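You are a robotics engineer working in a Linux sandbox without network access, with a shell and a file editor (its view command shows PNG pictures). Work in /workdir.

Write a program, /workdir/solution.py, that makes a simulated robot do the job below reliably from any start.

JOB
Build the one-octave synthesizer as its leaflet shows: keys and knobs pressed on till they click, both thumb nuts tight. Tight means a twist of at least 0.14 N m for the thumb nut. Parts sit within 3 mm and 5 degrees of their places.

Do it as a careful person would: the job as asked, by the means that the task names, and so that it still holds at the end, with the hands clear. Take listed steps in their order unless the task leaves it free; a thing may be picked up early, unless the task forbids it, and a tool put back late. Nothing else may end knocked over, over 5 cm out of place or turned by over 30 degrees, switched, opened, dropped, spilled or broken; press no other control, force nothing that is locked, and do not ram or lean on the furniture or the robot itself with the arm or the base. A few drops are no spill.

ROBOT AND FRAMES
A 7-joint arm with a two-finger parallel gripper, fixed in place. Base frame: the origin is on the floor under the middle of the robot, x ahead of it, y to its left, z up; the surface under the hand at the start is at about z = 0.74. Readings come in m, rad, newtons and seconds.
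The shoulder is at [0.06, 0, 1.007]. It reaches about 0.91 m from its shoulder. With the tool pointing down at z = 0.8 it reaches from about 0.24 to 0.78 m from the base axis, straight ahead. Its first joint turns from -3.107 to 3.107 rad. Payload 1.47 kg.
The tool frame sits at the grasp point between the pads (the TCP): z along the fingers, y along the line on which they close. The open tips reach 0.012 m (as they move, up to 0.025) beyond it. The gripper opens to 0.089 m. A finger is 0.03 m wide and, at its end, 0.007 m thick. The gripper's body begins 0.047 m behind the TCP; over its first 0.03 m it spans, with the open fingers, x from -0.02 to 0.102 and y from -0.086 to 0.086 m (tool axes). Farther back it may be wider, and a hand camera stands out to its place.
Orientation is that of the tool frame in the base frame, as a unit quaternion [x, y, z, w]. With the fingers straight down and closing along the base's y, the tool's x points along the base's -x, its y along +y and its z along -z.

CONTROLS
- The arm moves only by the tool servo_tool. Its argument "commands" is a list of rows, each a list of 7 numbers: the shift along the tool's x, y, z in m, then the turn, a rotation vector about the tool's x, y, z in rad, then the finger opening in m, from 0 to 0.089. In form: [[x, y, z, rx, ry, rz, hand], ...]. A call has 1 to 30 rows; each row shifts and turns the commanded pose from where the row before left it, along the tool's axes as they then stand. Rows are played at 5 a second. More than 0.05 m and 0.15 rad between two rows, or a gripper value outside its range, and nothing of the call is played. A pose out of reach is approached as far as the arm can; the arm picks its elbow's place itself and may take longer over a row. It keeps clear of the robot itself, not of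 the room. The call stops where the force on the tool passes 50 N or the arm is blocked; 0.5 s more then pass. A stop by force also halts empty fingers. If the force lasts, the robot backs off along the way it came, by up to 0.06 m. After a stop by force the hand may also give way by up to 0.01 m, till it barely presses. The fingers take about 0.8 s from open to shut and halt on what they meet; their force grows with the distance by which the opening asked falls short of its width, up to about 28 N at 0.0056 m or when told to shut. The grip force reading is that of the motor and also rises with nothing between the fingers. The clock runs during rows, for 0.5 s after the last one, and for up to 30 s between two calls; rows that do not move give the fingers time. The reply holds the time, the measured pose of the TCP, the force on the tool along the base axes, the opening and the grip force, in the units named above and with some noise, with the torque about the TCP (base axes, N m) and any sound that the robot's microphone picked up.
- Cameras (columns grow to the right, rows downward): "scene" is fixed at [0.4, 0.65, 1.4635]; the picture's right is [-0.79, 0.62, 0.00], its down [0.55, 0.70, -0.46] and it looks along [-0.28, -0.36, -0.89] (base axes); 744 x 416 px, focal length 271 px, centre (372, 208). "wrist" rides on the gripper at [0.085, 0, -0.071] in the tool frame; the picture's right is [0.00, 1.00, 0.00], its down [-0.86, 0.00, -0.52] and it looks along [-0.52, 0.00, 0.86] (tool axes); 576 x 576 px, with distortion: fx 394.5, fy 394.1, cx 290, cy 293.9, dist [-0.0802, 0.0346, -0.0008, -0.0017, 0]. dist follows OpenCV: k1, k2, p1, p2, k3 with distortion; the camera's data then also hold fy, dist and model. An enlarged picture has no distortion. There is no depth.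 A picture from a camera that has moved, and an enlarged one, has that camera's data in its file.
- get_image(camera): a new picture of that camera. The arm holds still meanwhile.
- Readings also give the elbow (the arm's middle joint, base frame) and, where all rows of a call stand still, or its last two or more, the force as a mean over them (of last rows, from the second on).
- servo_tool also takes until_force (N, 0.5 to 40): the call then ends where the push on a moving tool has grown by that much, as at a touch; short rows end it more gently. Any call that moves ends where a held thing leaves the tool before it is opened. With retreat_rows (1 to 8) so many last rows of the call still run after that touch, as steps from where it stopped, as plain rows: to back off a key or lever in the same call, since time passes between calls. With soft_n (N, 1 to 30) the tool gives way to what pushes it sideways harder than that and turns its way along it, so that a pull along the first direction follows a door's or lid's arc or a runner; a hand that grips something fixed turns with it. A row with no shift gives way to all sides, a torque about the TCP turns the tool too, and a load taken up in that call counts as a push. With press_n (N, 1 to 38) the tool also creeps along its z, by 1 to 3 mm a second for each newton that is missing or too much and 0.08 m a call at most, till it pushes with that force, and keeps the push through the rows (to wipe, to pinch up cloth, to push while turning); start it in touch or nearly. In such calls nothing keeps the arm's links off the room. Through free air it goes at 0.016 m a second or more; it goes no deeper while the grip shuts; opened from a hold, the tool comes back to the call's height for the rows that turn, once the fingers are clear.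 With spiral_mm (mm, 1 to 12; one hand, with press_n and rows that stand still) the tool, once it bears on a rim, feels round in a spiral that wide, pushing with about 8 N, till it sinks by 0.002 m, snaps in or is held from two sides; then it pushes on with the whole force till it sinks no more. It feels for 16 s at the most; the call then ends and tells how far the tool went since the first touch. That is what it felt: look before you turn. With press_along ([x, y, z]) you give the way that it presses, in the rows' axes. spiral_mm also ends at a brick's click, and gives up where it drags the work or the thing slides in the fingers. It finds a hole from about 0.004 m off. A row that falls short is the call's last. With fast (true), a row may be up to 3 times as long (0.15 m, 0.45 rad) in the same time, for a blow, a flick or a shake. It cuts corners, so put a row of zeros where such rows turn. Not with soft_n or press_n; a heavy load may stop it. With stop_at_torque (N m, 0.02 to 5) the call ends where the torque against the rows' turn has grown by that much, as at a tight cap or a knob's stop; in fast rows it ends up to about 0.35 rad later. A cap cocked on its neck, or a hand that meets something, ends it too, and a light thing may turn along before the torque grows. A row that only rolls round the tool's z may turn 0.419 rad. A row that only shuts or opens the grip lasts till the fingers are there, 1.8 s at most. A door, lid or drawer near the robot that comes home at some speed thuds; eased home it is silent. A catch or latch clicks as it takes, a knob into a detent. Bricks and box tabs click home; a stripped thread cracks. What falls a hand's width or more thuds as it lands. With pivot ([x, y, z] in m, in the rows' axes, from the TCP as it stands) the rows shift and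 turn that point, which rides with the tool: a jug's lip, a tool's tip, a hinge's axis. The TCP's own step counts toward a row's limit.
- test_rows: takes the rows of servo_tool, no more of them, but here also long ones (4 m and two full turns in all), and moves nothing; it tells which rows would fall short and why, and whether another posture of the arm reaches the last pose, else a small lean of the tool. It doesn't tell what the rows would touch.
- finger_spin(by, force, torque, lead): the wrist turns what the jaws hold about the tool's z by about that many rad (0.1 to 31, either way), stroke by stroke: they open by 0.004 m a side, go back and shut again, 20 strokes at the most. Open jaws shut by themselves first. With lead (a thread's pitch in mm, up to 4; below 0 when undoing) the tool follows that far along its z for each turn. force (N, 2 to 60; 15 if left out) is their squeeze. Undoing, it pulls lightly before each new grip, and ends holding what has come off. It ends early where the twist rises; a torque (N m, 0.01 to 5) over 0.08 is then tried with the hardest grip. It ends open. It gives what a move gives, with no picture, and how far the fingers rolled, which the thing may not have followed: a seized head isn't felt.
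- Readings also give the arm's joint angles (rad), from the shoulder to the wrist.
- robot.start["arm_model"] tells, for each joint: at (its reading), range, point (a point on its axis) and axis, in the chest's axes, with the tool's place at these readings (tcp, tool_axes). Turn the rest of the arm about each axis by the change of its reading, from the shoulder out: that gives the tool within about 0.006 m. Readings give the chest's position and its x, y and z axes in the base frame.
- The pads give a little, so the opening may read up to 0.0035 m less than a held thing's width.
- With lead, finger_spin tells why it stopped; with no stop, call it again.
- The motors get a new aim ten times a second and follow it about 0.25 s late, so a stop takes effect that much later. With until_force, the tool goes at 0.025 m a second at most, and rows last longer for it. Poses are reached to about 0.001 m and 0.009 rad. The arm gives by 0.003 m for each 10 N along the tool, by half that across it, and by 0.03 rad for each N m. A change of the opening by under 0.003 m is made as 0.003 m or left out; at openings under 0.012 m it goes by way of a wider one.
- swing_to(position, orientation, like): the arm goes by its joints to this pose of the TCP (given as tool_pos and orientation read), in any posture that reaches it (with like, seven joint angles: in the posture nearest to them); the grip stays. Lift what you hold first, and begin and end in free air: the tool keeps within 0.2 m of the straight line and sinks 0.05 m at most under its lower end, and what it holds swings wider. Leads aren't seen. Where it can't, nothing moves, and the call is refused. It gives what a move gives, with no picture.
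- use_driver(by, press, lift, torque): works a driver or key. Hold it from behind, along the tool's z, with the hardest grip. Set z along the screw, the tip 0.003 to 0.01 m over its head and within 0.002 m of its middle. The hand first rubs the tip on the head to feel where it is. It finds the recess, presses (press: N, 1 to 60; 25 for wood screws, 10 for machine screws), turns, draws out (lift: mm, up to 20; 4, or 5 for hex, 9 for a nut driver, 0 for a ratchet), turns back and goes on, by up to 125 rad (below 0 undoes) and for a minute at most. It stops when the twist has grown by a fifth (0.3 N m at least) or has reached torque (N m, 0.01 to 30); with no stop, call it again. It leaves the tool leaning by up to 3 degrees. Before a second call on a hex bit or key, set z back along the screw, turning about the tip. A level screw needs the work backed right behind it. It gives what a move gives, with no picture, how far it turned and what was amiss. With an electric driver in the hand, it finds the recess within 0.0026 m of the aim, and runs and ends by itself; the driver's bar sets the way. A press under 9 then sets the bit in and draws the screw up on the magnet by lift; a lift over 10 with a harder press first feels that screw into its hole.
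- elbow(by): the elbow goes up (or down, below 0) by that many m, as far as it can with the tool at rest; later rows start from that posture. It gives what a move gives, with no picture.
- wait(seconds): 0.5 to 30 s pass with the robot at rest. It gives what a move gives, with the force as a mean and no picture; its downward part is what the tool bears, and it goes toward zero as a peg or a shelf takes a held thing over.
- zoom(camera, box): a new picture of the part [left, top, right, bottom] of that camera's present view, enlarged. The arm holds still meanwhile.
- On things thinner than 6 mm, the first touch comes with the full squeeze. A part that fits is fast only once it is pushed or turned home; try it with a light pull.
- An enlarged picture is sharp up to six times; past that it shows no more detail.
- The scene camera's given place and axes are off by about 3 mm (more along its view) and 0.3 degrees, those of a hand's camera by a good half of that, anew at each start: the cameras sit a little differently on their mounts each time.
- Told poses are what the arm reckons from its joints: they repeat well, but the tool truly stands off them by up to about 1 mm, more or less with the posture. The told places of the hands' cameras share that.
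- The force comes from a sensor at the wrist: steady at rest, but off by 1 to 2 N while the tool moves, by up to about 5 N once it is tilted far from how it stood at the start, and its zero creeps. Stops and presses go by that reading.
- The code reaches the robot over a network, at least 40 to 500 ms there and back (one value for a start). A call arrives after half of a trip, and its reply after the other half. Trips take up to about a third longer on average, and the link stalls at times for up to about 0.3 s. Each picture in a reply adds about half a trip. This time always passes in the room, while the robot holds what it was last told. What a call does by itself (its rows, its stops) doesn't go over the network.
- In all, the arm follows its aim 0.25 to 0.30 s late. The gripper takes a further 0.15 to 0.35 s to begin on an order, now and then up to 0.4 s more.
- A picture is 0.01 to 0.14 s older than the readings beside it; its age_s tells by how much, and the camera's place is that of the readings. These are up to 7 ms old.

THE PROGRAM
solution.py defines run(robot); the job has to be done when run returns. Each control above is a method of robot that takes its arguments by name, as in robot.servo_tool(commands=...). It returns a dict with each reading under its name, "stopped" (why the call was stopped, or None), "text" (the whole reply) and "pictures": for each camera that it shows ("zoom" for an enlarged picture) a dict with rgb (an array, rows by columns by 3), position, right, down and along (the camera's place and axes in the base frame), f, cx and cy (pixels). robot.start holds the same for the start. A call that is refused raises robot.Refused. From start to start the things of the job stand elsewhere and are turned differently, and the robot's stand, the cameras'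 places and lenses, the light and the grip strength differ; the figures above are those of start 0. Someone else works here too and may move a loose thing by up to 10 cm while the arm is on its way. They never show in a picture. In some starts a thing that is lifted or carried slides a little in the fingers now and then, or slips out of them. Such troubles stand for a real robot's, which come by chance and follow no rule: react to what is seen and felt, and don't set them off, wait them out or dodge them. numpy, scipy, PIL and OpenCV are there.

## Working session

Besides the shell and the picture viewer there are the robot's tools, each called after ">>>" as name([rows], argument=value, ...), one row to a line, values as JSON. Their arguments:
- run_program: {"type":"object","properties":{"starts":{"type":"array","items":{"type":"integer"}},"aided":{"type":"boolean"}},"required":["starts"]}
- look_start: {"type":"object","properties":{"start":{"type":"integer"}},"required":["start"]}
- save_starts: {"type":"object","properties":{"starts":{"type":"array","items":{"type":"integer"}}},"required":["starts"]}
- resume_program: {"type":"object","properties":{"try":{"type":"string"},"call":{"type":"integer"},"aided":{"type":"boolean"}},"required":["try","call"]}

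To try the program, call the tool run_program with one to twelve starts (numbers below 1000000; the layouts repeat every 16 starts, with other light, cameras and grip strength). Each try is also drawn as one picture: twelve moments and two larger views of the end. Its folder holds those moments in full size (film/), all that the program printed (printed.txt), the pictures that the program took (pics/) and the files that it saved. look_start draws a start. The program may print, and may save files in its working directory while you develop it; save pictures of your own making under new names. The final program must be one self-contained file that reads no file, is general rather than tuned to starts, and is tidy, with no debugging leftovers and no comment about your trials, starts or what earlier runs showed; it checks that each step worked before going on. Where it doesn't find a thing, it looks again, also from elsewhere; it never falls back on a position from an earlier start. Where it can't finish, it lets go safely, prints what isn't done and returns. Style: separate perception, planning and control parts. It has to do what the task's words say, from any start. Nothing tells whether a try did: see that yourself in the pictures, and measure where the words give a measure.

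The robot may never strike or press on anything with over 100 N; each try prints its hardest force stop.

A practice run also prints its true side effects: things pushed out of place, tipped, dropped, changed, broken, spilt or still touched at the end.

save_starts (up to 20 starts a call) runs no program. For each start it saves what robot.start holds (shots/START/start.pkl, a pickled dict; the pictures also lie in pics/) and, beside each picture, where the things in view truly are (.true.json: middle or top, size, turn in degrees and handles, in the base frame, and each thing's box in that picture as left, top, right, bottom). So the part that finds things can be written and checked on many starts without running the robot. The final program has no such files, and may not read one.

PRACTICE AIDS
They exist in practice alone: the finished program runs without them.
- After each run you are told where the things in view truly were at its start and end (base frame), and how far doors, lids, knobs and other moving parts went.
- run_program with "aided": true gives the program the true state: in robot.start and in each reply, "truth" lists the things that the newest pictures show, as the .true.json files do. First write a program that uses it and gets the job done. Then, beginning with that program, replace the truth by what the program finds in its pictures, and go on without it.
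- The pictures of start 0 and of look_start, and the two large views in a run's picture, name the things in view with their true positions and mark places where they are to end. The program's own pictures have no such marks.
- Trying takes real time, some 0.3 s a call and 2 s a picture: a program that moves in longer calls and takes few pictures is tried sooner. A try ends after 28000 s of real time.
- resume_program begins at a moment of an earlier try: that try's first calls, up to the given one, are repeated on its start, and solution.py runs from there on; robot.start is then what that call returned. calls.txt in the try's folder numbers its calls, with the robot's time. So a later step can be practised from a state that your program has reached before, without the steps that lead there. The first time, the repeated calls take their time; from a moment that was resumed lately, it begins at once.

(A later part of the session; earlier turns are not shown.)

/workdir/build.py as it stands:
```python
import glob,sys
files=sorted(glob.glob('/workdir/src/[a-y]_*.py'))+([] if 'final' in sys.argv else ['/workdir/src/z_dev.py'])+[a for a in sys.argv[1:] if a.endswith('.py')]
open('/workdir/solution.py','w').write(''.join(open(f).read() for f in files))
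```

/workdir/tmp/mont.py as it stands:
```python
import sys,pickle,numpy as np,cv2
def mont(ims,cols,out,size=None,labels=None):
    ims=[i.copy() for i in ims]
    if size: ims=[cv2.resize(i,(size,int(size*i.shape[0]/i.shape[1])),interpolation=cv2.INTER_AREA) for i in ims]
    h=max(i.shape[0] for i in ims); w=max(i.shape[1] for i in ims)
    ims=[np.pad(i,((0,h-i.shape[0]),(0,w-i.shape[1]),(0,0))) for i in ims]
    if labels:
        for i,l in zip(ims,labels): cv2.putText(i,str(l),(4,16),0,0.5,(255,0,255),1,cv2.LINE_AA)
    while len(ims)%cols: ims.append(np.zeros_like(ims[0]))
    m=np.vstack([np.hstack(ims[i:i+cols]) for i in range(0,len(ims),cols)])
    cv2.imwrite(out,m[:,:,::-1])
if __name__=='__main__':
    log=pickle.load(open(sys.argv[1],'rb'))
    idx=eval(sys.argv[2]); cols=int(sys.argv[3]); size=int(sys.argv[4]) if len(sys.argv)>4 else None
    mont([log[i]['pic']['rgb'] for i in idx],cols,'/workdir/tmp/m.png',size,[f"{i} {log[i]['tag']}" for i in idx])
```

```bash
cd /workdir && sed -n 1940,2242p solution.py
```

```text
        self.travel(short_of(grasp.pose(thing)))
        view = self.arm.look()
        result = identify(view, thing, self.world.obstacles(without=thing))
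        if result.support < (0.55 if thing.grounded else 0.35):
            raise self.miss(thing, f"the {thing.kind} isn't where it was seen")
        same = result.thing.kind == thing.kind and gap(result.thing.pose, thing.pose)[1] < 25 * DEG
        thing.kind, thing.shape, thing.pose = result.thing.kind, result.thing.shape, result.thing.pose
        if same and thing.kind == "END key" and grasp.up is None:
            # The end key is a plain bar; only its label tells which end goes to the back.
            thing.evidence += label_darkness(view, thing, 50) - label_darkness(view, thing, -50)
            if thing.evidence < 1.5:
                thing.pose, thing.evidence = thing.pose @ turn(z=np.pi), 2.5 - thing.evidence
                return False
        return same

    def slide_free(self, thing, touch):
        """Draws a part that the fingers can't get round into the open, by a light touch on its top."""
        arm = self.arm
        arm.grip(LOOKING_GAP)
        if self.inspect(thing, touch):
            arm.grip(0.0)
            tool = touch.pose(thing)
            if arm.move(lifted(tool, 0.015), guard=5) and not arm.move(shift(z=-0.005) @ tool, step=0.002, guard=3):
                arm.drag(touch.slide)
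            arm.rise(0.04)
            raise self.miss(thing, f"the {thing.kind} was hemmed in")

    def pick(self, thing, grasp):
        """Takes a part up; False if the close look calls for another grasp."""
        arm = self.arm
        arm.grip(max(grasp.opening, LOOKING_GAP))
        others = [other for other in self.world.obstacles(without=thing) if other is not self.world.leaflet]
        if not (self.inspect(thing, grasp) and self.planner.has_room(thing, grasp, others, 0.0005)):
            return False
        tool = grasp.pose(thing)
        tool = tool if thing.grounded or thing.kind == "panel" else unrolled(tool)
        arm.grip(grasp.opening)
        if arm.settle(lifted(tool, 0.024), guard=10):
            arm.move(tool, step=0.005, guard=4)
        if gap(arm.pose, tool)[0] > (0.0025 if thing.grounded else 0.006):
            arm.move(lifted(arm.aim, 0.04))
            self.planner.failed += [] if thing.grounded else [tool]
            raise self.miss(thing, f"the fingers met something beside the {thing.kind}")
        arm.squeeze(grasp.least_width)
        self.world.forget([thing])
        self.grasp, arm.held = grasp, self.see_gripped(thing, grasp)
        if arm.held is None or not arm.rise(0.035, guard=None if thing.grounded else 8):
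            arm.release(0.016)
            arm.move(lifted(arm.aim, 0.04))
            raise self.miss(thing, f"the fingers didn't get the {thing.kind}")
        arm.clicked = False
        return True

    def see_gripped(self, thing, grasp):
        """How a part sits between the shut fingers; None if it doesn't."""
        view, play = self.arm.look(), np.linalg.norm(grasp.skew)
        closed = grasp.least_width < self.arm.width < grasp.width + 0.004
        if not thing.grounded or self.world.case.hides(thing.centre[None], view.eye):
            held, thing = closed or (not thing.grounded and self.arm.width > 0.006), grasp.turned(thing)
        else:
            guesses = [grasp.turned(thing, share) for share in ((0, 0.5, 1) if play else [0])]
            fits = [fit_on_table(view, guess, 0.002 + 0.012 * play, 0.02 + play / 4, self.obstacles())
                    for guess in guesses]
            best = max(fits, key=lambda result: result.support)
            held, thing = closed and best.support > 0.3, best.thing
        return thing.at(inverse(view.hand.pose) @ thing.pose) if held else None

    def put_down(self):
        """Lays the held part on a free spot of the table, the way up that its grasp is meant for."""
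        arm = self.arm
        up = UP if self.grasp.up is None else self.grasp.up
        goal, tool = self.planner.set_down(self.world, arm.held, up, arm.aim)
        if goal is None:
            raise Failure(f"there is no free spot for the {arm.held.kind}")
        self.travel(shift(z=0.03) @ tool)
        if not arm.move(tool, step=0.005, guard=3) and gap(arm.pose, tool)[0] > 0.012:
            arm.rise(0.03)
            self.planner.crowded.append(goal.centre)
            raise Setback("something is in the way on the table", goal.centre)
        arm.release(0.012)
        back = lifted(arm.aim, 0.01) @ shift(z=-0.02)
        arm.move(back, shift(z=0.035) @ back, step=0.015)
        self.world.loose.append(goal)

    # Fitting

    def see_held(self, view):
        """Checks how the part sits in the fingers; it may have slid down or swung between the pads."""
        held, tool = self.arm.held, view.hand.pose
        pads = tool @ shift(z=tip_length(self.arm.width) - 0.004)
        thing, others = held.at(tool @ held.pose), [self.world.case]
        still = fit(view, thing, pads, np.zeros(6), others)
        slid = fit(view, thing, pads, [0.002, 0.0005, 0.008, 0.005, 0.25, 0.005], others)
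        if slid.support > max(0.35, still.support + 0.1):
            self.arm.held = held.at(inverse(tool) @ slid.thing.pose)

    def see_case(self, view, reach):
        """Measures where the case stands, past the hand and what it holds."""
        case = self.world.case
        result = fit(view, case, case.pose, [reach, reach, 0.0015, 0, 0, 6 * reach], view.load)
        if result.support < 0.4:
            raise Setback("the case isn't where it was", case.centre)
        self.world.case = result.thing

    def over_place(self, step, height):
        """The pose of the tool that holds the part over its place, with its underside at this height (mm)."""
        held, place = self.arm.held, step.pose(self.world.case, height)
        if step.kind not in ROUND:
            return place @ inverse(held.pose)
        for yaw in (90, 60, 120, 30, 150, 0, 180):
            tool = place @ turn(z=yaw * DEG - heading(held.pose[0, :3])) @ inverse(held.pose)
            if clearance([hand(tool, self.arm.width)], self.world.fixtures[1:]) > 0.02:
                break
        return tool

    def underside(self):
        """The heights (mm) of the corners of the held part's underside."""
        corners = self.arm.held.shape.corners
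        pose = inverse(self.world.case.pose) @ self.arm.pose @ self.arm.held.pose
        return transform(pose, corners[corners[:, 2] < MM])[:, 2] / MM

    def lower_into_place(self, step):
        """Lines the held part up over its pins and lowers it on to them."""
        arm, fitting = self.arm, FITTINGS[step.kind]
        self.travel(self.over_place(step, SAFE_HOVER))
        view = arm.look()
        self.see_held(view)
        self.see_case(view, 0.007)
        for dx, dy in ((0, 0), (0, 0), (0, -1), (0, 1), (0.8, 0), (-0.8, 0)):
            arm.settle(self.over_place(step, fitting.hover))
            view = arm.look()
            self.see_held(view)
            self.see_case(view, 0.004 if step.kind in ROUND else 0.002)
            aside = shift(*self.world.case.pose[:3, :3] @ (dx * MM, dy * MM, 0))
            arm.settle(aside @ self.over_place(step, fitting.hover))
            for _ in range(3):
                drop = self.over_place(step, fitting.release)[2, 3] - arm.aim[2, 3]
                if arm.move(shift(z=drop) @ arm.aim, step=0.0015, guard=5, soft=1.5):
                    break
                if step.kind in ROUND:
                    if self.underside().max() > fitting.engaged:
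                        arm.feel_for_hole()
                    break
            self.see_held(arm.look())
            if self.underside().max() < fitting.engaged:
                return
            arm.rise((fitting.hover + 2 - self.underside().min()) * MM)
        arm.held.evidence -= 4
        raise Setback(f"the {step.name} doesn't go on")

    def touch(self, step):
        """Feels with the shut fingers whether a part is down in its place; gives the pose of that touch, or None."""
        arm = self.arm
        top = transform(step.pose(self.world.case), (0, FITTINGS[step.kind].press_y * MM, SHAPES[step.kind].high[2]))
        contact = shift(*top) @ hand_down(heading(arm.aim[:3, 0])) @ shift(z=-tip_length(0.0))
        arm.move(shift(z=0.016) @ contact)
        arm.grip(0.0)
        felt = not arm.move(shift(z=-0.007) @ contact, step=0.002, guard=3)
        proud = arm.pose[2, 3] - contact[2, 3]
        arm.move(shift(z=max(proud, 0) + 0.005) @ contact)
        return contact if felt and abs(proud) < 0.0035 else None

    def press_home(self, step):
        """Presses on a part with the shut fingers until it clicks, if it is one that does."""
        arm, forces = self.arm, FITTINGS[step.kind].forces
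        contact = self.touch(step)
        if contact is None:
            arm.rise(0.03)
            raise Setback(f"the {step.name} isn't down in its place", arm.pose[:3, 3], step.kind)
        inward = -turn(z=self.kinematics.bearing(contact[:3, 3]))[:3, 0]
        for force in forces:
            if not arm.clicked:
                # The arm yields outward under a push, so it aims a little inward to keep the case from sliding.
                arm.move(shift(*0.03 * (0.12 * inward - UP)) @ contact, step=0.0015, guard=force)
                arm.move(shift(z=0.005) @ contact)
        arm.rise(0.03)
        if forces and not arm.clicked:
            raise Failure(f"the {step.name} doesn't click")

    def tighten(self, step):
        """Takes a new, upright hold of the nut on its stud, screws it down and feels whether it is down."""
        arm = self.arm
        tips = transform(arm.pose @ arm.held.pose, (0, 0, 0.0055))
        upright = shift(*tips) @ hand_down(heading(arm.aim[:3, 0])) @ shift(z=-tip_length(arm.width))
        arm.release(0.01)
        arm.settle(upright)
        tight = any(arm.spin(NUT_TORQUE, THREAD_PITCH) >= NUT_TIGHT for _ in range(7))
        arm.grip(0.036)
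        arm.move(shift(z=0.02) @ upright)
        down = self.touch(step) is not None
        arm.rise(0.03)
        if not (tight and down):
            raise Failure(f"the {step.name} doesn't get tight")

    def fit_part(self, step):
        self.lower_into_place(step)
        if step.kind == "thumb nut":
            self.tighten(step)
        else:
            self.arm.release(0.006)
            self.arm.rise(0.02)
            self.press_home(step)

    def fell_into_place(self, step):
        """Tells whether a part that slipped has landed on its own pins; the hand then goes above it."""
        place = step.pose(self.world.case)
        for thing in self.world.loose:
            if (thing.kind == step.kind != "thumb nut" and not self.world.doubts(thing)
                    and gap(thing.pose, place)[0] < 0.004 and thing.upright):
                self.arm.grip(0.02)
                self.travel(place @ shift(z=0.09) @ hand_down(FITTINGS[step.kind].yaws[0] * DEG))
                self.world.forget([thing])
                self.world.doubted.append(thing.centre)
                return True
        return False

    # The steps

    def recover(self, setback, attempt):
        """Looks again, where the trouble was and, if a part is still missing, everywhere; then frees the hand."""
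        world, veer = self.world, 0.5 * (attempt % 3 - 1)
        world.lost = setback.lost or world.lost
        if setback.place is not None:
            self.take_stock(self.either_side(setback.place, 0.33, veer))
        for distance, caution in ((0.36, 0.5), (0.28, 0.0), (0.44, 0.0)):
            if world.missing(self.needed) and (spare := world.surplus(self.needed)):
                self.take_stock([self.above(thing.centre, 0.24, veer) for thing in spare])
            if world.missing(self.needed):
                self.survey(distance, veer, caution)
            if not world.lost:
                break
        else:
            raise Failure(f"the {world.lost} isn't to be found")
        if self.arm.held:
            self.put_down()

    def carry_out(self, step):
        """Gets a part ready, fits it, and starts over after a setback."""
        world, planner, setback = self.world, self.planner, None
        planner.failed, planner.crowded, world.doubted = [], [], []
        for attempt in range(30):
            try:
                if setback:
                    self.recover(setback, attempt)
                    setback = None
                if self.fell_into_place(step):
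                    return self.press_home(step)
                thing, grasp = planner.next_pick(world, step.kind)
                if thing is None:
                    planner.failed.clear()
                    parts = [thing for thing in world.loose if thing.kind == step.kind]
                    if parts:
                        raise self.miss(parts[attempt % len(parts)], f"no {step.kind} can be taken")
                    raise Setback(f"no {step.kind} is in sight", lost=step.kind)
                if grasp.slide is not None:
                    self.slide_free(thing, grasp)
                elif self.pick(thing, grasp):
                    if grasp.up is None:
                        return self.fit_part(step)
                    self.put_down()
            except Setback as trouble:
                print(f"{step.name}: {trouble}")
                setback = trouble
        raise Failure(f"the {step.name} can't be fitted")

    def build(self):
        self.arm.rise(0.1)
        if not any(self.find_case() or self.calibrate_camera() for _ in range(3)):
            raise Failure("the case can't be measured")
        self.take_portraits()
        for distance, veer in ((0.42, 0.0), (0.36, 0.5), (0.3, -0.5)):
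            if self.world.missing(self.needed):
                self.survey(distance, veer)
        for step in STEPS:
            self.carry_out(step)
            self.done += 1
            self.world.case = replace(self.world.case, shape=assembly(self.done))
            self.take_portraits()

    def stand_clear(self):
        """Lays down what is still held, on the table or else on what is under it, and takes the hand away."""
        arm = self.arm
        for _ in range(3):
            with suppress(Setback, Failure, arm.robot.Refused):
                if arm.held:
                    self.put_down()
        with suppress(Setback, arm.robot.Refused):
            if arm.held:
                arm.rise(-lowest(carried(arm.aim, arm.width, arm.held)), guard=3)
                arm.release(0.012)
                arm.rise(0.08)
            self.look_from(self.lookouts[:1])


def run(robot):
    job = Job(robot)
    try:
        job.build()
    except Exception as trouble:  # whatever it was, the hand has to end empty and clear
        print(f"Gave up: {trouble}")
        job.stand_clear()
    left = [step.name for step in STEPS[job.done:]]
    print("Not done: " + ", ".join(left) if left else "The synthesizer is built.")
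```

```bash
cd /workdir && tail -c 200 src/d_find.py | cat -A | tail -3; printf '\n\n' >> src/d_find.py; python3 build.py final; python3 -m py_compile solution.py; grep -n -B3 '^# ====' solution.py | head -70; sed -n 1196,1650p solution.py | grep -n -E '#|"""' | cut -c1-170; grep -n -i -E 'truth|open\(|pickle|debug|trial|start 0|run [0-9]|print\(' solution.py
```

```text
         explained = view.silhouette([result.thing])[tuple(pixels.T[::-1])].mean()$
                    found.append(Fit(result.thing, result.support * min(1.0, 0.5 + explained)))$
        return found$
16-from scipy.optimize import least_squares
17-from scipy.spatial.transform import Rotation
18-
19:# ======================================================================================================
20-# Geometry
21:# ======================================================================================================
--
241-        return min(solid.distance(local).min(initial=far) for solid in self.shape.solids) if len(local) else far
242-
243-
244:# ======================================================================================================
245-# The kit. In the case's frame x runs to the right along the keyboard and y to the back, with the origin
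246-# on the table under the middle of the rear row of pins. A part's origin is the middle of its underside.
247:# ======================================================================================================
--
406-    return Thing("hand", hand_shape(round(opening / MM)), pose)
407-
408-
409:# ======================================================================================================
410-# Perception
411:# ======================================================================================================
--
1193-        return found
1194-
1195-
1196:# ======================================================================================================
1197-# Planning
1198:# ======================================================================================================
--
1646-        return True
1647-
1648-
1649:# ======================================================================================================
1650-# Control
1651:# ======================================================================================================
--
1803-        return view
1804-
1805-
1806:# ======================================================================================================
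1807-# The job
1808:# ======================================================================================================
1:# ======================================================================================================
2:# Planning
3:# ======================================================================================================
7:LOOKING_GAP = 0.04  # the opening at which the fingers leave a part in plain view
11:    """The arm's joints, with the elbow kept straight above the line from the shoulder to the wrist."""
27:        """The tool's pose, and a point on each joint's axis with that axis."""
47:        """The joint angles for a pose of the tool that are reached from the given ones; None if there are none."""
60:        """Joint angles for a pose of the tool, well inside their ranges; None if there are none."""
76:    """The least room, up to `far`, between any of the movers and any of the obstacles."""
87:    """The height of the things' lowest point above the table."""
92:    """The hand at a pose, with what it holds; the pose of `held` is in the tool's frame."""
98:    tool: np.ndarray  # the tool's pose in the part's frame
99:    width: float  # of what lies between the pads
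100:    middle: np.ndarray  # of what lies between the pads, in the part's frame
102:    up: np.ndarray = None  # the part's axis that is to point up when it is set down; None to fit it at once
103:    skew: tuple = (0, 0, 0)  # the turn that the closing fingers give the part, about its own axes
105:    slide: np.ndarray = None  # for a part that is only touched on top: how far it is drawn along
109:        """The smallest opening that the fingers may read with the part between them."""
120:    """The grasp whose finger tips are at this pose, centred on what lies between the pads."""
125:    if thing.kind in ROUND:  # the pads touch it only along its middle, and it pops out if that is near their rim
134:    """The pose from which the fingers come down to a grasp, in the plane of their pads."""
139:    """The pose from which a part is looked at before it is taken."""
144:    """The pose turned about the finger tips so that the pads are upright."""
151:    """The headings along which the hand can lie with its pads flat on the thing."""
159:    """The grasps with which an upright part can go straight on to the case."""
166:    """The axes of a part that may point up after its next quarter turn on the way to upright."""
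168:    if thing.kind in WHITE_ORDER:  # too long to be held by its ends, it goes by way of standing on its head
176:    """The grasps with which a quarter turn about the pads' line brings a part nearer to upright."""
177:    # A round part is taken more squarely, and tips the last bit by itself.
183:        # A long part is held some way from the end on which it stands, or is going to stand.
193:    """The grasps with the pads flat on a panel that leans, lies on the case or stands on a long edge.
196:    """
212:    """The grasps with which a part can be carried to another spot on the table, lying about as it does."""
232:                if not thing.grounded:  # the closing pads square it up by themselves
240:    """The ways to set the shut fingers on top of a part, near its middle."""
254:    """Chooses grasps, spots on the table and ways through the air."""
258:        self.failed = []  # poses of the tool that the arm turned out not to reach
259:        self.crowded = []  # places where nothing more should be laid down
262:        """Joint angles for a pose, if there are any that keep the forearm off the obstacles."""
269:        """Tells whether the arm gets to a pose near the table, and to those on its way there."""
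279:        """How far the wrist has to turn for a pose, 0 to 1."""
284:        """Tells whether the open hand keeps off the obstacles on its way to a grasp."""
303:        """A grasp for fitting an upright part, or for righting one that isn't."""
316:        """For a part that is hemmed in: a touch on its top, and the way in which it is drawn into the open."""
338:        """The part to take next, and how, in order to get one of this kind fitted."""
362:        for thing in parts:  # up against the leaflet, the margin that its shape has is done without
370:        """A pose of the tool that lays the held part, with its axis `up` upward, where it is easy to take again."""
399:        """Eases a steep pitch by as much as the part rights by itself, and lets it just clear the table."""
407:        """A pose from which the camera has the point a little above the picture's middle; None if it is blocked."""
415:        """A viewpoint as nearly straight above a point as the arm and the obstacles allow."""
424:        """Poses with joint angles between which the arm can swing: above the start, on the way, above the goal."""
454:# ======================================================================================================
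455:# Control
2203:                print(f"{step.name}: {trouble}")
2241:        print(f"Gave up: {trouble}")
2244:    print("Not done: " + ", ".join(left) if left else "The synthesizer is built.")
```

```bash
cd /workdir && cp solution.py bak/solution_030.py && md5sum solution.py
```

```text
e4d103610c087a9b6aa535aa68604e26  solution.py
```

>>> run_program(starts=[2000,2001,2002,2003,2004,2005,2006,2007,2008,2009,2010,2011])

```text
start 2000: the program ran to its end; ended at 1834 s after 1058 calls; force stops 0; side effects: none; picture: runs/030_start2000/film.png
truly, at the start (base frame, m): knob panel middle [0.607, 0.066, 0.746], turned -45.0 degrees; black piano key middle [0.47, 0.176, 0.746], turned 155.0 degrees; black piano key middle [0.521, 0.247, 0.746], turned -167.0 degrees; black piano key middle [0.554, 0.316, 0.746], turned -115.0 degrees; black piano key middle [0.768, 0.143, 0.746], turned 33.0 degrees; black piano key middle [0.348, 0.176, 0.746], turned -66.0 degrees; white cf piano key middle [0.062, 0.656, 0.749], turned -86.0 degrees; white dga piano key middle [0.071, 0.537, 0.749], turned 149.0 degrees; white eb piano key middle [0.188, 0.439, 0.749], turned -56.0 degrees; white cf piano key middle [-0.038, 0.544, 0.749], turned -50.0 degrees; white dga piano key middle [0.169, 0.725, 0.749], turned 49.0 degrees; white dga piano key middle [0.333, 0.592, 0.749], turned -160.0 degrees; white eb piano key middle [0.249, 0.668, 0.749], turned -51.0 degrees; white end piano key middle [0.111, 0.474, 0.749], turned -65.0 degrees; thumb nut middle [0.205, 0.294, 0.747], turned -45.0 degrees; thumb nut middle [0.182, 0.538, 0.747], turned -133.0 degrees
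truly, at the end (base frame, m): knob panel middle [0.39, 0.403, 0.781], turned -45.0 degrees; black piano key middle [0.325, 0.405, 0.77], turned -45.0 degrees; black piano key middle [0.358, 0.372, 0.77], turned -45.0 degrees; black piano key middle [0.375, 0.355, 0.77], turned -45.0 degrees; black piano key middle [0.391, 0.338, 0.77], turned -45.0 degrees; black piano key middle [0.309, 0.422, 0.77], turned -45.0 degrees; white cf piano key middle [0.285, 0.415, 0.765], turned -45.0 degrees; white dga piano key middle [0.351, 0.348, 0.765], turned -45.0 degrees; white eb piano key middle [0.318, 0.382, 0.765], turned -45.0 degrees; white cf piano key middle [0.335, 0.365, 0.765], turned -45.0 degrees; white dga piano key middle [0.368, 0.331, 0.765], turned -46.0 degrees; white dga piano key middle [0.302, 0.398, 0.765], turned -45.0 degrees; white eb piano key middle [0.384, 0.315, 0.765], turned -45.0 degrees; white end piano key middle [0.401, 0.298, 0.765], turned -45.0 degrees; thumb nut middle [0.319, 0.483, 0.794], turned -94.0 degrees; thumb nut middle [0.469, 0.332, 0.794], turned 159.0 degrees
white key 3 (E): the fingers didn't get the EB key
The synthesizer is built.

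start 2001: the program ran to its end; ended at 1870 s after 1097 calls; force stops 0; side effects: none; picture: runs/030_start2001/film.png
truly, at the start (base frame, m): knob panel middle [0.735, -0.035, 0.746], turned 115.0 degrees; black piano key middle [0.636, -0.094, 0.746], turned 57.0 degrees; black piano key middle [0.563, -0.035, 0.746], turned -45.0 degrees; black piano key middle [0.604, 0.315, 0.746], turned 77.0 degrees; black piano key middle [0.372, 0.141, 0.746], turned -29.0 degrees; black piano key middle [0.508, 0.038, 0.746], turned 117.0 degrees; white cf piano key middle [0.48, 0.557, 0.749], turned -40.0 degrees; white dga piano key middle [0.202, 0.401, 0.749], turned -44.0 degrees; white eb piano key middle [0.257, 0.226, 0.749], turned -131.0 degrees; white cf piano key middle [0.118, 0.423, 0.749], turned 95.0 degrees; white dga piano key middle [0.323, 0.544, 0.749], turned -25.0 degrees; white dga piano key middle [0.308, 0.341, 0.749], turned -42.0 degrees; white eb piano key middle [0.19, 0.593, 0.749], turned -40.0 degrees; white end piano key middle [0.261, 0.391, 0.749], turned -52.0 degrees; thumb nut middle [0.668, 0.261, 0.747], turned -157.0 degrees; thumb nut middle [0.545, 0.379, 0.747], turned 178.0 degrees
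truly, at the end (base frame, m): knob panel middle [0.496, 0.297, 0.781], turned -45.0 degrees; black piano key middle [0.481, 0.249, 0.77], turned -45.0 degrees; black piano key middle [0.464, 0.266, 0.77], turned -45.0 degrees; black piano key middle [0.497, 0.232, 0.77], turned -45.0 degrees; black piano key middle [0.414, 0.315, 0.77], turned -45.0 degrees; black piano key middle [0.431, 0.299, 0.77], turned -45.0 degrees; white cf piano key middle [0.39, 0.308, 0.765], turned -45.0 degrees; white dga piano key middle [0.407, 0.292, 0.765], turned -45.0 degrees; white eb piano key middle [0.424, 0.275, 0.765], turned -45.0 degrees; white cf piano key middle [0.44, 0.258, 0.765], turned -45.0 degrees; white dga piano key middle [0.457, 0.242, 0.765], turned -45.0 degrees; white dga piano key middle [0.473, 0.225, 0.765], turned -45.0 degrees; white eb piano key middle [0.49, 0.209, 0.765], turned -45.0 degrees; white end piano key middle [0.507, 0.192, 0.765], turned -45.0 degrees; thumb nut middle [0.575, 0.226, 0.794], turned -174.0 degrees; thumb nut middle [0.424, 0.377, 0.794], turned 165.0 degrees
white key 2 (D): the fingers didn't get the DGA key
The synthesizer is built.

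start 2002: the program ran to its end; ended at 2586 s after 1389 calls; force stops 0; side effects: none; picture: runs/030_start2002/film.png
truly, at the start (base frame, m): knob panel middle [0.654, 0.128, 0.746], turned -48.0 degrees; black piano key middle [0.838, -0.001, 0.746], turned -48.0 degrees; black piano key middle [0.435, 0.163, 0.746], turned -50.0 degrees; black piano key middle [0.87, 0.218, 0.746], turned 36.0 degrees; black piano key middle [0.608, 0.001, 0.746], turned 65.0 degrees; black piano key middle [0.512, 0.04, 0.746], turned 22.0 degrees; white cf piano key middle [0.397, 0.542, 0.749], turned -23.0 degrees; white dga piano key middle [0.256, 0.505, 0.749], turned -47.0 degrees; white eb piano key middle [0.265, 0.366, 0.749], turned -46.0 degrees; white cf piano key middle [0.08, 0.492, 0.749], turned -77.0 degrees; white dga piano key middle [0.271, 0.587, 0.749], turned -41.0 degrees; white dga piano key middle [0.561, 0.399, 0.749], turned -126.0 degrees; white eb piano key middle [0.254, 0.671, 0.749], turned -45.0 degrees; white end piano key middle [0.257, 0.437, 0.749], turned -39.0 degrees; thumb nut middle [0.373, 0.25, 0.747], turned 139.0 degrees; thumb nut middle [0.276, 0.285, 0.747], turned -86.0 degrees
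truly, at the end (base frame, m): knob panel middle [0.496, 0.368, 0.781], turned -45.0 degrees; black piano key middle [0.497, 0.303, 0.77], turned -45.0 degrees; black piano key middle [0.414, 0.386, 0.77], turned -46.0 degrees; black piano key middle [0.481, 0.32, 0.77], turned -45.0 degrees; black piano key middle [0.464, 0.336, 0.77], turned -45.0 degrees; black piano key middle [0.431, 0.37, 0.77], turned -45.0 degrees; white cf piano key middle [0.39, 0.379, 0.765], turned -45.0 degrees; white dga piano key middle [0.457, 0.313, 0.765], turned -45.0 degrees; white eb piano key middle [0.424, 0.346, 0.765], turned -45.0 degrees; white cf piano key middle [0.44, 0.329, 0.765], turned -45.0 degrees; white dga piano key middle [0.407, 0.363, 0.765], turned -45.0 degrees; white dga piano key middle [0.474, 0.296, 0.765], turned -45.0 degrees; white eb piano key middle [0.49, 0.28, 0.765], turned -45.0 degrees; white end piano key middle [0.507, 0.263, 0.765], turned -45.0 degrees; thumb nut middle [0.424, 0.448, 0.794], turned 119.0 degrees; thumb nut middle [0.575, 0.297, 0.794], turned -135.0 degrees
black key 4: the fingers met something beside the black key
white key 2 (D): the DGA key slipped out of the fingers
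white key 8 (C): the END key slipped out of the fingers
panel: the panel slipped out of the fingers
panel: the fingers didn't get the panel
panel: the fingers met something beside the panel
panel: the panel isn't where it was seen
red knob: the red knob slipped out of the fingers
The synthesizer is built.

start 2003: the program ran to its end; ended at 1739 s after 1071 calls; force stops 0; side effects: none; picture: runs/030_start2003/film.png
truly, at the start (base frame, m): knob panel middle [0.58, 0.166, 0.746], turned -49.0 degrees; black piano key middle [0.262, 0.3, 0.746], turned 31.0 degrees; black piano key middle [0.569, 0.037, 0.746], turned 114.0 degrees; black piano key middle [0.809, 0.278, 0.746], turned -123.0 degrees; black piano key middle [0.703, 0.194, 0.746], turned -131.0 degrees; black piano key middle [0.708, 0.027, 0.746], turned -43.0 degrees; white cf piano key middle [0.336, 0.591, 0.749], turned -46.0 degrees; white dga piano key middle [0.135, 0.569, 0.749], turned -109.0 degrees; white eb piano key middle [0.221, 0.705, 0.749], turned -45.0 degrees; white cf piano key middle [0.055, 0.494, 0.749], turned -132.0 degrees; white dga piano key middle [0.292, 0.713, 0.749], turned -39.0 degrees; white dga piano key middle [0.373, 0.542, 0.749], turned -48.0 degrees; white eb piano key middle [0.301, 0.638, 0.749], turned -39.0 degrees; white end piano key middle [0.166, 0.427, 0.749], turned 153.0 degrees; thumb nut middle [0.407, 0.177, 0.747], turned -36.0 degrees; thumb nut middle [0.338, 0.223, 0.747], turned 161.0 degrees
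truly, at the end (base frame, m): knob panel middle [0.46, 0.403, 0.781], turned -45.0 degrees; black piano key middle [0.379, 0.421, 0.77], turned -45.0 degrees; black piano key middle [0.429, 0.371, 0.77], turned -45.0 degrees; black piano key middle [0.445, 0.355, 0.77], turned -45.0 degrees; black piano key middle [0.396, 0.405, 0.77], turned -46.0 degrees; black piano key middle [0.462, 0.338, 0.77], turned -45.0 degrees; white cf piano key middle [0.405, 0.364, 0.765], turned -45.0 degrees; white dga piano key middle [0.422, 0.348, 0.765], turned -45.0 degrees; white eb piano key middle [0.388, 0.381, 0.765], turned -45.0 degrees; white cf piano key middle [0.355, 0.414, 0.765], turned -45.0 degrees; white dga piano key middle [0.438, 0.331, 0.765], turned -45.0 degrees; white dga piano key middle [0.372, 0.398, 0.765], turned -45.0 degrees; white eb piano key middle [0.455, 0.314, 0.765], turned -45.0 degrees; white end piano key middle [0.471, 0.298, 0.765], turned -45.0 degrees; thumb nut middle [0.54, 0.332, 0.794], turned -55.0 degrees; thumb nut middle [0.39, 0.483, 0.794], turned 158.0 degrees
white key 1 (C): the CF key slipped out of the fingers
blue knob: the blue knob slipped out of the fingers
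The synthesizer is built.

start 2004: the program ran to its end; ended at 2110 s after 1045 calls; force stops 0; side effects: none; picture: runs/030_start2004/film.png
truly, at the start (base frame, m): knob panel middle [0.471, -0.444, 0.746], turned -92.0 degrees; black piano key middle [0.38, -0.525, 0.746], turned -108.0 degrees; black piano key middle [0.346, -0.383, 0.746], turned -162.0 degrees; black piano key middle [0.348, -0.297, 0.746], turned 102.0 degrees; black piano key middle [0.399, -0.438, 0.746], turned 176.0 degrees; black piano key middle [0.562, -0.531, 0.746], turned -30.0 degrees; white cf piano key middle [0.264, 0.007, 0.749], turned -176.0 degrees; white dga piano key middle [0.384, 0.269, 0.749], turned 66.0 degrees; white eb piano key middle [0.36, 0.009, 0.749], turned -87.0 degrees; white cf piano key middle [0.401, 0.104, 0.749], turned -92.0 degrees; white dga piano key middle [0.564, 0.157, 0.749], turned 10.0 degrees; white dga piano key middle [0.55, 0.033, 0.749], turned -98.0 degrees; white eb piano key middle [0.516, 0.266, 0.749], turned -105.0 degrees; white end piano key middle [0.443, 0.18, 0.749], turned 119.0 degrees; thumb nut middle [0.34, -0.217, 0.747], turned 142.0 degrees; thumb nut middle [0.296, -0.384, 0.747], turned 132.0 degrees
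truly, at the end (base frame, m): knob panel middle [0.511, -0.14, 0.781], turned -90.0 degrees; black piano key middle [0.466, -0.163, 0.77], turned -90.0 degrees; black piano key middle [0.466, -0.093, 0.77], turned -90.0 degrees; black piano key middle [0.465, -0.069, 0.77], turned -90.0 degrees; black piano key middle [0.466, -0.14, 0.77], turned -90.0 degrees; black piano key middle [0.466, -0.187, 0.77], turned -90.0 degrees; white cf piano key middle [0.444, -0.128, 0.765], turned -90.0 degrees; white dga piano key middle [0.444, -0.175, 0.765], turned -90.0 degrees; white eb piano key middle [0.444, -0.105, 0.765], turned -90.0 degrees; white cf piano key middle [0.444, -0.058, 0.765], turned -90.0 degrees; white dga piano key middle [0.444, -0.152, 0.765], turned -90.0 degrees; white dga piano key middle [0.444, -0.081, 0.765], turned -89.0 degrees; white eb piano key middle [0.444, -0.199, 0.765], turned -90.0 degrees; white end piano key middle [0.444, -0.222, 0.765], turned -90.0 degrees; thumb nut middle [0.516, -0.033, 0.794], turned 141.0 degrees; thumb nut middle [0.517, -0.246, 0.794], turned 156.0 degrees
black key 2: the black key isn't where it was seen
The synthesizer is built.

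start 2005: the program ran to its end; ended at 1789 s after 1078 calls; force stops 0; side effects: none; picture: runs/030_start2005/film.png
truly, at the start (base frame, m): knob panel middle [0.639, 0.132, 0.746], turned -48.0 degrees; black piano key middle [0.746, 0.147, 0.746], turned 3.0 degrees; black piano key middle [0.629, 0.013, 0.746], turned -71.0 degrees; black piano key middle [0.698, -0.044, 0.746], turned -34.0 degrees; black piano key middle [0.669, 0.31, 0.746], turned 168.0 degrees; black piano key middle [0.768, 0.262, 0.746], turned -19.0 degrees; white cf piano key middle [0.208, 0.663, 0.749], turned -47.0 degrees; white dga piano key middle [0.183, 0.445, 0.749], turned -41.0 degrees; white eb piano key middle [0.325, 0.279, 0.749], turned 43.0 degrees; white cf piano key middle [0.092, 0.519, 0.749], turned -81.0 degrees; white dga piano key middle [0.358, 0.642, 0.749], turned 28.0 degrees; white dga piano key middle [0.399, 0.503, 0.749], turned -44.0 degrees; white eb piano key middle [0.32, 0.531, 0.749], turned -63.0 degrees; white end piano key middle [0.282, 0.377, 0.749], turned -46.0 degrees; thumb nut middle [0.573, 0.389, 0.747], turned 14.0 degrees; thumb nut middle [0.27, 0.43, 0.747], turned 82.0 degrees
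truly, at the end (base frame, m): knob panel middle [0.495, 0.368, 0.781], turned -45.0 degrees; black piano key middle [0.48, 0.319, 0.77], turned -46.0 degrees; black piano key middle [0.414, 0.386, 0.77], turned -45.0 degrees; black piano key middle [0.497, 0.303, 0.77], turned -45.0 degrees; black piano key middle [0.43, 0.369, 0.77], turned -45.0 degrees; black piano key middle [0.464, 0.336, 0.77], turned -45.0 degrees; white cf piano key middle [0.44, 0.329, 0.765], turned -45.0 degrees; white dga piano key middle [0.457, 0.312, 0.765], turned -45.0 degrees; white eb piano key middle [0.423, 0.345, 0.765], turned -45.0 degrees; white cf piano key middle [0.39, 0.379, 0.765], turned -45.0 degrees; white dga piano key middle [0.473, 0.296, 0.765], turned -45.0 degrees; white dga piano key middle [0.407, 0.362, 0.765], turned -45.0 degrees; white eb piano key middle [0.49, 0.279, 0.765], turned -45.0 degrees; white end piano key middle [0.506, 0.262, 0.765], turned -45.0 degrees; thumb nut middle [0.424, 0.447, 0.794], turned -3.0 degrees; thumb nut middle [0.575, 0.297, 0.794], turned 36.0 degrees
black key 2: the fingers met something beside the black key
The synthesizer is built.

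start 2006: the program ran to its end; ended at 2808 s after 1333 calls; force stops 0; side effects: none; picture: runs/030_start2006/film.png
truly, at the start (base frame, m): knob panel middle [0.432, -0.351, 0.746], turned -99.0 degrees; black piano key middle [0.311, -0.136, 0.746], turned -43.0 degrees; black piano key middle [0.31, -0.317, 0.746], turned 58.0 degrees; black piano key middle [0.436, -0.573, 0.746], turned -50.0 degrees; black piano key middle [0.321, -0.423, 0.746], turned 30.0 degrees; black piano key middle [0.561, -0.412, 0.746], turned 152.0 degrees; white cf piano key middle [0.546, 0.129, 0.749], turned 95.0 degrees; white dga piano key middle [0.466, 0.281, 0.749], turned -98.0 degrees; white eb piano key middle [0.408, 0.145, 0.749], turned -161.0 degrees; white cf piano key middle [0.323, 0.242, 0.749], turned 178.0 degrees; white dga piano key middle [0.697, 0.269, 0.749], turned -166.0 degrees; white dga piano key middle [0.582, -0.016, 0.749], turned 0.0 degrees; white eb piano key middle [0.532, 0.185, 0.749], turned -86.0 degrees; white end piano key middle [0.3, 0.052, 0.749], turned -171.0 degrees; thumb nut middle [0.332, 0.152, 0.747], turned -27.0 degrees; thumb nut middle [0.61, -0.243, 0.747], turned -48.0 degrees
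truly, at the end (base frame, m): knob panel middle [0.511, -0.09, 0.781], turned -90.0 degrees; black piano key middle [0.466, -0.019, 0.77], turned -90.0 degrees; black piano key middle [0.466, -0.043, 0.77], turned -90.0 degrees; black piano key middle [0.465, -0.137, 0.77], turned -90.0 degrees; black piano key middle [0.466, -0.09, 0.77], turned -90.0 degrees; black piano key middle [0.466, -0.113, 0.77], turned -90.0 degrees; white cf piano key middle [0.444, -0.078, 0.765], turned -90.0 degrees; white dga piano key middle [0.444, -0.101, 0.765], turned -90.0 degrees; white eb piano key middle [0.444, -0.054, 0.765], turned -90.0 degrees; white cf piano key middle [0.444, -0.007, 0.765], turned -90.0 degrees; white dga piano key middle [0.444, -0.125, 0.765], turned -90.0 degrees; white dga piano key middle [0.444, -0.031, 0.765], turned -90.0 degrees; white eb piano key middle [0.444, -0.148, 0.765], turned -90.0 degrees; white end piano key middle [0.444, -0.172, 0.765], turned -90.0 degrees; thumb nut middle [0.516, -0.196, 0.794], turned -106.0 degrees; thumb nut middle [0.517, 0.017, 0.794], turned -62.0 degrees
black key 5: there is no free way
white key 1 (C): the CF key slipped out of the fingers
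white key 3 (E): the fingers didn't get the EB key
panel: the panel slipped out of the fingers
panel: the panel slipped out of the fingers
panel: there is no free way
panel: the panel isn't where it was seen
panel: there is no free way
panel: there is no free way
panel: there is no free way
panel: there is no free way
panel: there is no free way
panel: there is no free way
panel: there is no free way
panel: there is no free way
panel: there is no free way
panel: there is no free way
panel: there is no free way
panel: there is no free way
panel: there is no free way
panel: there is no free way
panel: there is no free way
panel: there is no free way
panel: there is no free way
panel: no panel can be taken
left thumb nut: the thumb nut slipped out of the fingers
The synthesizer is built.

start 2007: the program ran to its end; ended at 1913 s after 1103 calls; force stops 0; side effects: none; picture: runs/030_start2007/film.png
truly, at the start (base frame, m): knob panel middle [0.708, 0.168, 0.746], turned -52.0 degrees; black piano key middle [0.663, 0.057, 0.746], turned -144.0 degrees; black piano key middle [0.755, -0.036, 0.746], turned 139.0 degrees; black piano key middle [0.585, 0.173, 0.746], turned 58.0 degrees; black piano key middle [0.612, -0.011, 0.746], turned -117.0 degrees; black piano key middle [0.884, 0.124, 0.746], turned 71.0 degrees; white cf piano key middle [0.125, 0.565, 0.749], turned 125.0 degrees; white dga piano key middle [0.145, 0.447, 0.749], turned -144.0 degrees; white eb piano key middle [0.235, 0.692, 0.749], turned 117.0 degrees; white cf piano key middle [0.208, 0.539, 0.749], turned -48.0 degrees; white dga piano key middle [0.374, 0.727, 0.749], turned -32.0 degrees; white dga piano key middle [0.503, 0.556, 0.749], turned -143.0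 degrees; white eb piano key middle [0.346, 0.562, 0.749], turned -86.0 degrees; white end piano key middle [0.248, 0.483, 0.749], turned -24.0 degrees; thumb nut middle [0.377, 0.302, 0.747], turned 177.0 degrees; thumb nut middle [0.606, 0.463, 0.747], turned -178.0 degrees
truly, at the end (base frame, m): knob panel middle [0.53, 0.404, 0.781], turned -44.0 degrees; black piano key middle [0.465, 0.404, 0.77], turned -45.0 degrees; black piano key middle [0.515, 0.355, 0.77], turned -44.0 degrees; black piano key middle [0.448, 0.421, 0.77], turned -44.0 degrees; black piano key middle [0.499, 0.371, 0.77], turned -44.0 degrees; black piano key middle [0.532, 0.338, 0.77], turned -45.0 degrees; white cf piano key middle [0.475, 0.364, 0.765], turned -45.0 degrees; white dga piano key middle [0.441, 0.397, 0.765], turned -45.0 degrees; white eb piano key middle [0.525, 0.315, 0.765], turned -44.0 degrees; white cf piano key middle [0.425, 0.414, 0.765], turned -45.0 degrees; white dga piano key middle [0.508, 0.331, 0.765], turned -45.0 degrees; white dga piano key middle [0.492, 0.348, 0.765], turned -45.0 degrees; white eb piano key middle [0.458, 0.381, 0.765], turned -44.0 degrees; white end piano key middle [0.542, 0.298, 0.765], turned -44.0 degrees; thumb nut middle [0.458, 0.482, 0.794], turned 158.0 degrees; thumb nut middle [0.61, 0.333, 0.794], turned 161.0 degrees
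black key 1: the fingers met something beside the black key
The synthesizer is built.

start 2008: the program ran to its end; ended at 1806 s after 1057 calls; force stops 0; side effects: none; picture: runs/030_start2008/film.png
truly, at the start (base frame, m): knob panel middle [0.554, 0.006, 0.746], turned -94.0 degrees; black piano key middle [0.433, -0.053, 0.746], turned -54.0 degrees; black piano key middle [0.349, 0.185, 0.746], turned 4.0 degrees; black piano key middle [0.411, -0.146, 0.746], turned 79.0 degrees; black piano key middle [0.311, -0.036, 0.746], turned -146.0 degrees; black piano key middle [0.42, 0.11, 0.746], turned -85.0 degrees; white cf piano key middle [0.571, 0.463, 0.749], turned -59.0 degrees; white dga piano key middle [0.461, 0.646, 0.749], turned 87.0 degrees; white eb piano key middle [0.39, 0.565, 0.749], turned 49.0 degrees; white cf piano key middle [0.507, 0.697, 0.749], turned 86.0 degrees; white dga piano key middle [0.424, 0.428, 0.749], turned -75.0 degrees; white dga piano key middle [0.608, 0.625, 0.749], turned 91.0 degrees; white eb piano key middle [0.625, 0.54, 0.749], turned -99.0 degrees; white end piano key middle [0.331, 0.424, 0.749], turned 8.0 degrees; thumb nut middle [0.426, 0.491, 0.747], turned -81.0 degrees; thumb nut middle [0.505, -0.173, 0.747], turned -55.0 degrees
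truly, at the end (base frame, m): knob panel middle [0.561, 0.26, 0.781], turned -90.0 degrees; black piano key middle [0.516, 0.26, 0.77], turned -90.0 degrees; black piano key middle [0.516, 0.307, 0.77], turned -90.0 degrees; black piano key middle [0.516, 0.236, 0.77], turned -90.0 degrees; black piano key middle [0.516, 0.213, 0.77], turned -90.0 degrees; black piano key middle [0.516, 0.33, 0.77], turned -90.0 degrees; white cf piano key middle [0.494, 0.342, 0.765], turned -90.0 degrees; white dga piano key middle [0.494, 0.224, 0.765], turned -90.0 degrees; white eb piano key middle [0.494, 0.295, 0.765], turned -90.0 degrees; white cf piano key middle [0.494, 0.271, 0.765], turned -90.0 degrees; white dga piano key middle [0.494, 0.318, 0.765], turned -90.0 degrees; white dga piano key middle [0.494, 0.248, 0.765], turned -90.0 degrees; white eb piano key middle [0.494, 0.201, 0.765], turned -90.0 degrees; white end piano key middle [0.494, 0.177, 0.765], turned -90.0 degrees; thumb nut middle [0.566, 0.366, 0.794], turned -176.0 degrees; thumb nut middle [0.567, 0.153, 0.794], turned -67.0 degrees
The synthesizer is built.

start 2009: the program ran to its end; ended at 1853 s after 1045 calls; force stops 0; side effects: none; picture: runs/030_start2009/film.png
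truly, at the start (base frame, m): knob panel middle [0.638, 0.093, 0.746], turned -44.0 degrees; black piano key middle [0.422, 0.079, 0.746], turned -129.0 degrees; black piano key middle [0.532, -0.013, 0.746], turned -88.0 degrees; black piano key middle [0.808, 0.266, 0.746], turned 93.0 degrees; black piano key middle [0.736, 0.197, 0.746], turned -55.0 degrees; black piano key middle [0.613, -0.075, 0.746], turned 59.0 degrees; white cf piano key middle [0.284, 0.474, 0.749], turned -43.0 degrees; white dga piano key middle [0.284, 0.182, 0.749], turned -130.0 degrees; white eb piano key middle [0.199, 0.305, 0.749], turned 75.0 degrees; white cf piano key middle [0.146, 0.443, 0.749], turned -39.0 degrees; white dga piano key middle [0.24, 0.615, 0.749], turned 112.0 degrees; white dga piano key middle [0.338, 0.44, 0.749], turned 127.0 degrees; white eb piano key middle [0.278, 0.542, 0.749], turned -46.0 degrees; white end piano key middle [0.095, 0.518, 0.749], turned -5.0 degrees; thumb nut middle [0.322, 0.241, 0.747], turned -95.0 degrees; thumb nut middle [0.408, 0.032, 0.747], turned -28.0 degrees
truly, at the end (base frame, m): knob panel middle [0.46, 0.332, 0.781], turned -45.0 degrees; black piano key middle [0.378, 0.35, 0.77], turned -45.0 degrees; black piano key middle [0.395, 0.334, 0.77], turned -46.0 degrees; black piano key middle [0.461, 0.267, 0.77], turned -45.0 degrees; black piano key middle [0.445, 0.284, 0.77], turned -45.0 degrees; black piano key middle [0.428, 0.3, 0.77], turned -45.0 degrees; white cf piano key middle [0.355, 0.343, 0.765], turned -45.0 degrees; white dga piano key middle [0.421, 0.277, 0.765], turned -45.0 degrees; white eb piano key middle [0.388, 0.31, 0.765], turned -45.0 degrees; white cf piano key middle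 [0.405, 0.293, 0.765], turned -45.0 degrees; white dga piano key middle [0.438, 0.26, 0.765], turned -45.0 degrees; white dga piano key middle [0.371, 0.327, 0.765], turned -45.0 degrees; white eb piano key middle [0.454, 0.244, 0.765], turned -45.0 degrees; white end piano key middle [0.471, 0.227, 0.765], turned -45.0 degrees; thumb nut middle [0.389, 0.412, 0.794], turned -115.0 degrees; thumb nut middle [0.539, 0.261, 0.794], turned -18.0 degrees
black key 1: the black key isn't where it was seen
The synthesizer is built.

start 2010: the program ran to its end; ended at 1995 s after 1143 calls; force stops 0; side effects: none; picture: runs/030_start2010/film.png
truly, at the start (base frame, m): knob panel middle [0.659, 0.104, 0.746], turned 68.0 degrees; black piano key middle [0.471, 0.432, 0.746], turned 83.0 degrees; black piano key middle [0.691, -0.031, 0.746], turned 138.0 degrees; black piano key middle [0.791, -0.017, 0.746], turned 158.0 degrees; black piano key middle [0.736, -0.113, 0.746], turned 134.0 degrees; black piano key middle [0.555, -0.089, 0.746], turned 63.0 degrees; white cf piano key middle [0.357, 0.419, 0.749], turned -42.0 degrees; white dga piano key middle [0.253, 0.416, 0.749], turned -36.0 degrees; white eb piano key middle [0.241, 0.273, 0.749], turned 63.0 degrees; white cf piano key middle [0.287, 0.661, 0.749], turned -45.0 degrees; white dga piano key middle [0.406, 0.649, 0.749], turned -27.0 degrees; white dga piano key middle [0.227, 0.545, 0.749], turned 3.0 degrees; white eb piano key middle [0.142, 0.458, 0.749], turned -10.0 degrees; white end piano key middle [0.404, 0.524, 0.749], turned -135.0 degrees; thumb nut middle [0.337, 0.19, 0.747], turned -58.0 degrees; thumb nut middle [0.5, 0.006, 0.747], turned -88.0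 degrees
truly, at the end (base frame, m): knob panel middle [0.496, 0.298, 0.781], turned -45.0 degrees; black piano key middle [0.497, 0.233, 0.77], turned -45.0 degrees; black piano key middle [0.431, 0.299, 0.77], turned -46.0 degrees; black piano key middle [0.464, 0.266, 0.77], turned -45.0 degrees; black piano key middle [0.481, 0.249, 0.77], turned -45.0 degrees; black piano key middle [0.414, 0.316, 0.77], turned -45.0 degrees; white cf piano key middle [0.391, 0.309, 0.765], turned -45.0 degrees; white dga piano key middle [0.407, 0.292, 0.765], turned -45.0 degrees; white eb piano key middle [0.424, 0.276, 0.765], turned -45.0 degrees; white cf piano key middle [0.44, 0.259, 0.765], turned -45.0 degrees; white dga piano key middle [0.474, 0.226, 0.765], turned -45.0 degrees; white dga piano key middle [0.457, 0.242, 0.765], turned -45.0 degrees; white eb piano key middle [0.49, 0.209, 0.765], turned -45.0 degrees; white end piano key middle [0.507, 0.192, 0.765], turned -45.0 degrees; thumb nut middle [0.425, 0.377, 0.794], turned -75.0 degrees; thumb nut middle [0.575, 0.226, 0.794], turned -78.0 degrees
white key 8 (C): the END key slipped out of the fingers
white key 8 (C): the white key 8 (C) doesn't go on
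The synthesizer is built.

start 2011: the program ran to its end; ended at 1841 s after 1097 calls; force stops 0; side effects: none; picture: runs/030_start2011/film.png
truly, at the start (base frame, m): knob panel middle [0.634, 0.075, 0.746], turned 131.0 degrees; black piano key middle [0.407, 0.104, 0.746], turned 159.0 degrees; black piano key middle [0.508, 0.111, 0.746], turned -126.0 degrees; black piano key middle [0.605, 0.21, 0.746], turned 75.0 degrees; black piano key middle [0.821, 0.125, 0.746], turned 105.0 degrees; black piano key middle [0.692, 0.13, 0.746], turned -142.0 degrees; white cf piano key middle [0.307, 0.483, 0.749], turned -41.0 degrees; white dga piano key middle [0.19, 0.439, 0.749], turned -47.0 degrees; white eb piano key middle [0.289, 0.221, 0.749], turned -163.0 degrees; white cf piano key middle [0.111, 0.476, 0.749], turned 105.0 degrees; white dga piano key middle [0.219, 0.643, 0.749], turned 90.0 degrees; white dga piano key middle [0.351, 0.452, 0.749], turned -37.0 degrees; white eb piano key middle [0.287, 0.564, 0.749], turned 164.0 degrees; white end piano key middle [0.193, 0.381, 0.749], turned -45.0 degrees; red knob middle [0.693, 0.33, 0.749], turned -68.0 degrees; yellow knob middle [0.615, -0.1, 0.749], turned 157.0 degrees
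truly, at the end (base frame, m): knob panel middle [0.461, 0.331, 0.781], turned -46.0 degrees; black piano key middle [0.379, 0.35, 0.77], turned -45.0 degrees; black piano key middle [0.395, 0.333, 0.77], turned -45.0 degrees; black piano key middle [0.445, 0.283, 0.77], turned -45.0 degrees; black piano key middle [0.461, 0.267, 0.77], turned -46.0 degrees; black piano key middle [0.428, 0.3, 0.77], turned -45.0 degrees; white cf piano key middle [0.405, 0.293, 0.765], turned -45.0 degrees; white dga piano key middle [0.421, 0.276, 0.765], turned -46.0 degrees; white eb piano key middle [0.388, 0.31, 0.765], turned -45.0 degrees; white cf piano key middle [0.355, 0.343, 0.765], turned -45.0 degrees; white dga piano key middle [0.438, 0.26, 0.765], turned -45.0 degrees; white dga piano key middle [0.372, 0.326, 0.765], turned -45.0 degrees; white eb piano key middle [0.454, 0.243, 0.765], turned -45.0 degrees; white end piano key middle [0.471, 0.226, 0.765], turned -45.0 degrees; thumb nut middle [0.539, 0.26, 0.794], turned 2.0 degrees; thumb nut middle [0.389, 0.411, 0.794], turned 79.0 degrees
white key 1 (C): the fingers didn't get the CF key
The synthesizer is built.
```

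```bash
cd /workdir; python3 tmp/end.py 030; ls runs/030_start2006 | head; wc -l runs/030_start2006/calls.txt; cat tmp/end.py; head -5 runs/030_start2006/calls.txt | cut -c1-250
```

```text
calls.txt
film
film.png
pics
printed.txt
solution.py
1325 runs/030_start2006/calls.txt
"""end.py RUNNO : last wrist picture of each start"""
import sys,glob,os,cv2; sys.path.insert(0,'/workdir/tmp')
from mont import mont
ims=[];labs=[]
for no in sys.argv[1:]:
  for r in sorted(glob.glob(f'/workdir/runs/{no}_*')):
    fs=sorted(glob.glob(r+'/pics/*_wrist.png'),key=lambda f:int(os.path.basename(f).split('_')[0]))
    ims.append(cv2.imread(fs[-2])[50:380,0:370,::-1].copy()); labs.append(r.split('start')[-1])
mont(ims,4,'/workdir/tmp/m.png',None,labs)
1 1.6 s servo_tool
2 2.8 s servo_tool
3 7.1 s swing_to
4 8.5 s wait
5 8.9 s get_image
```

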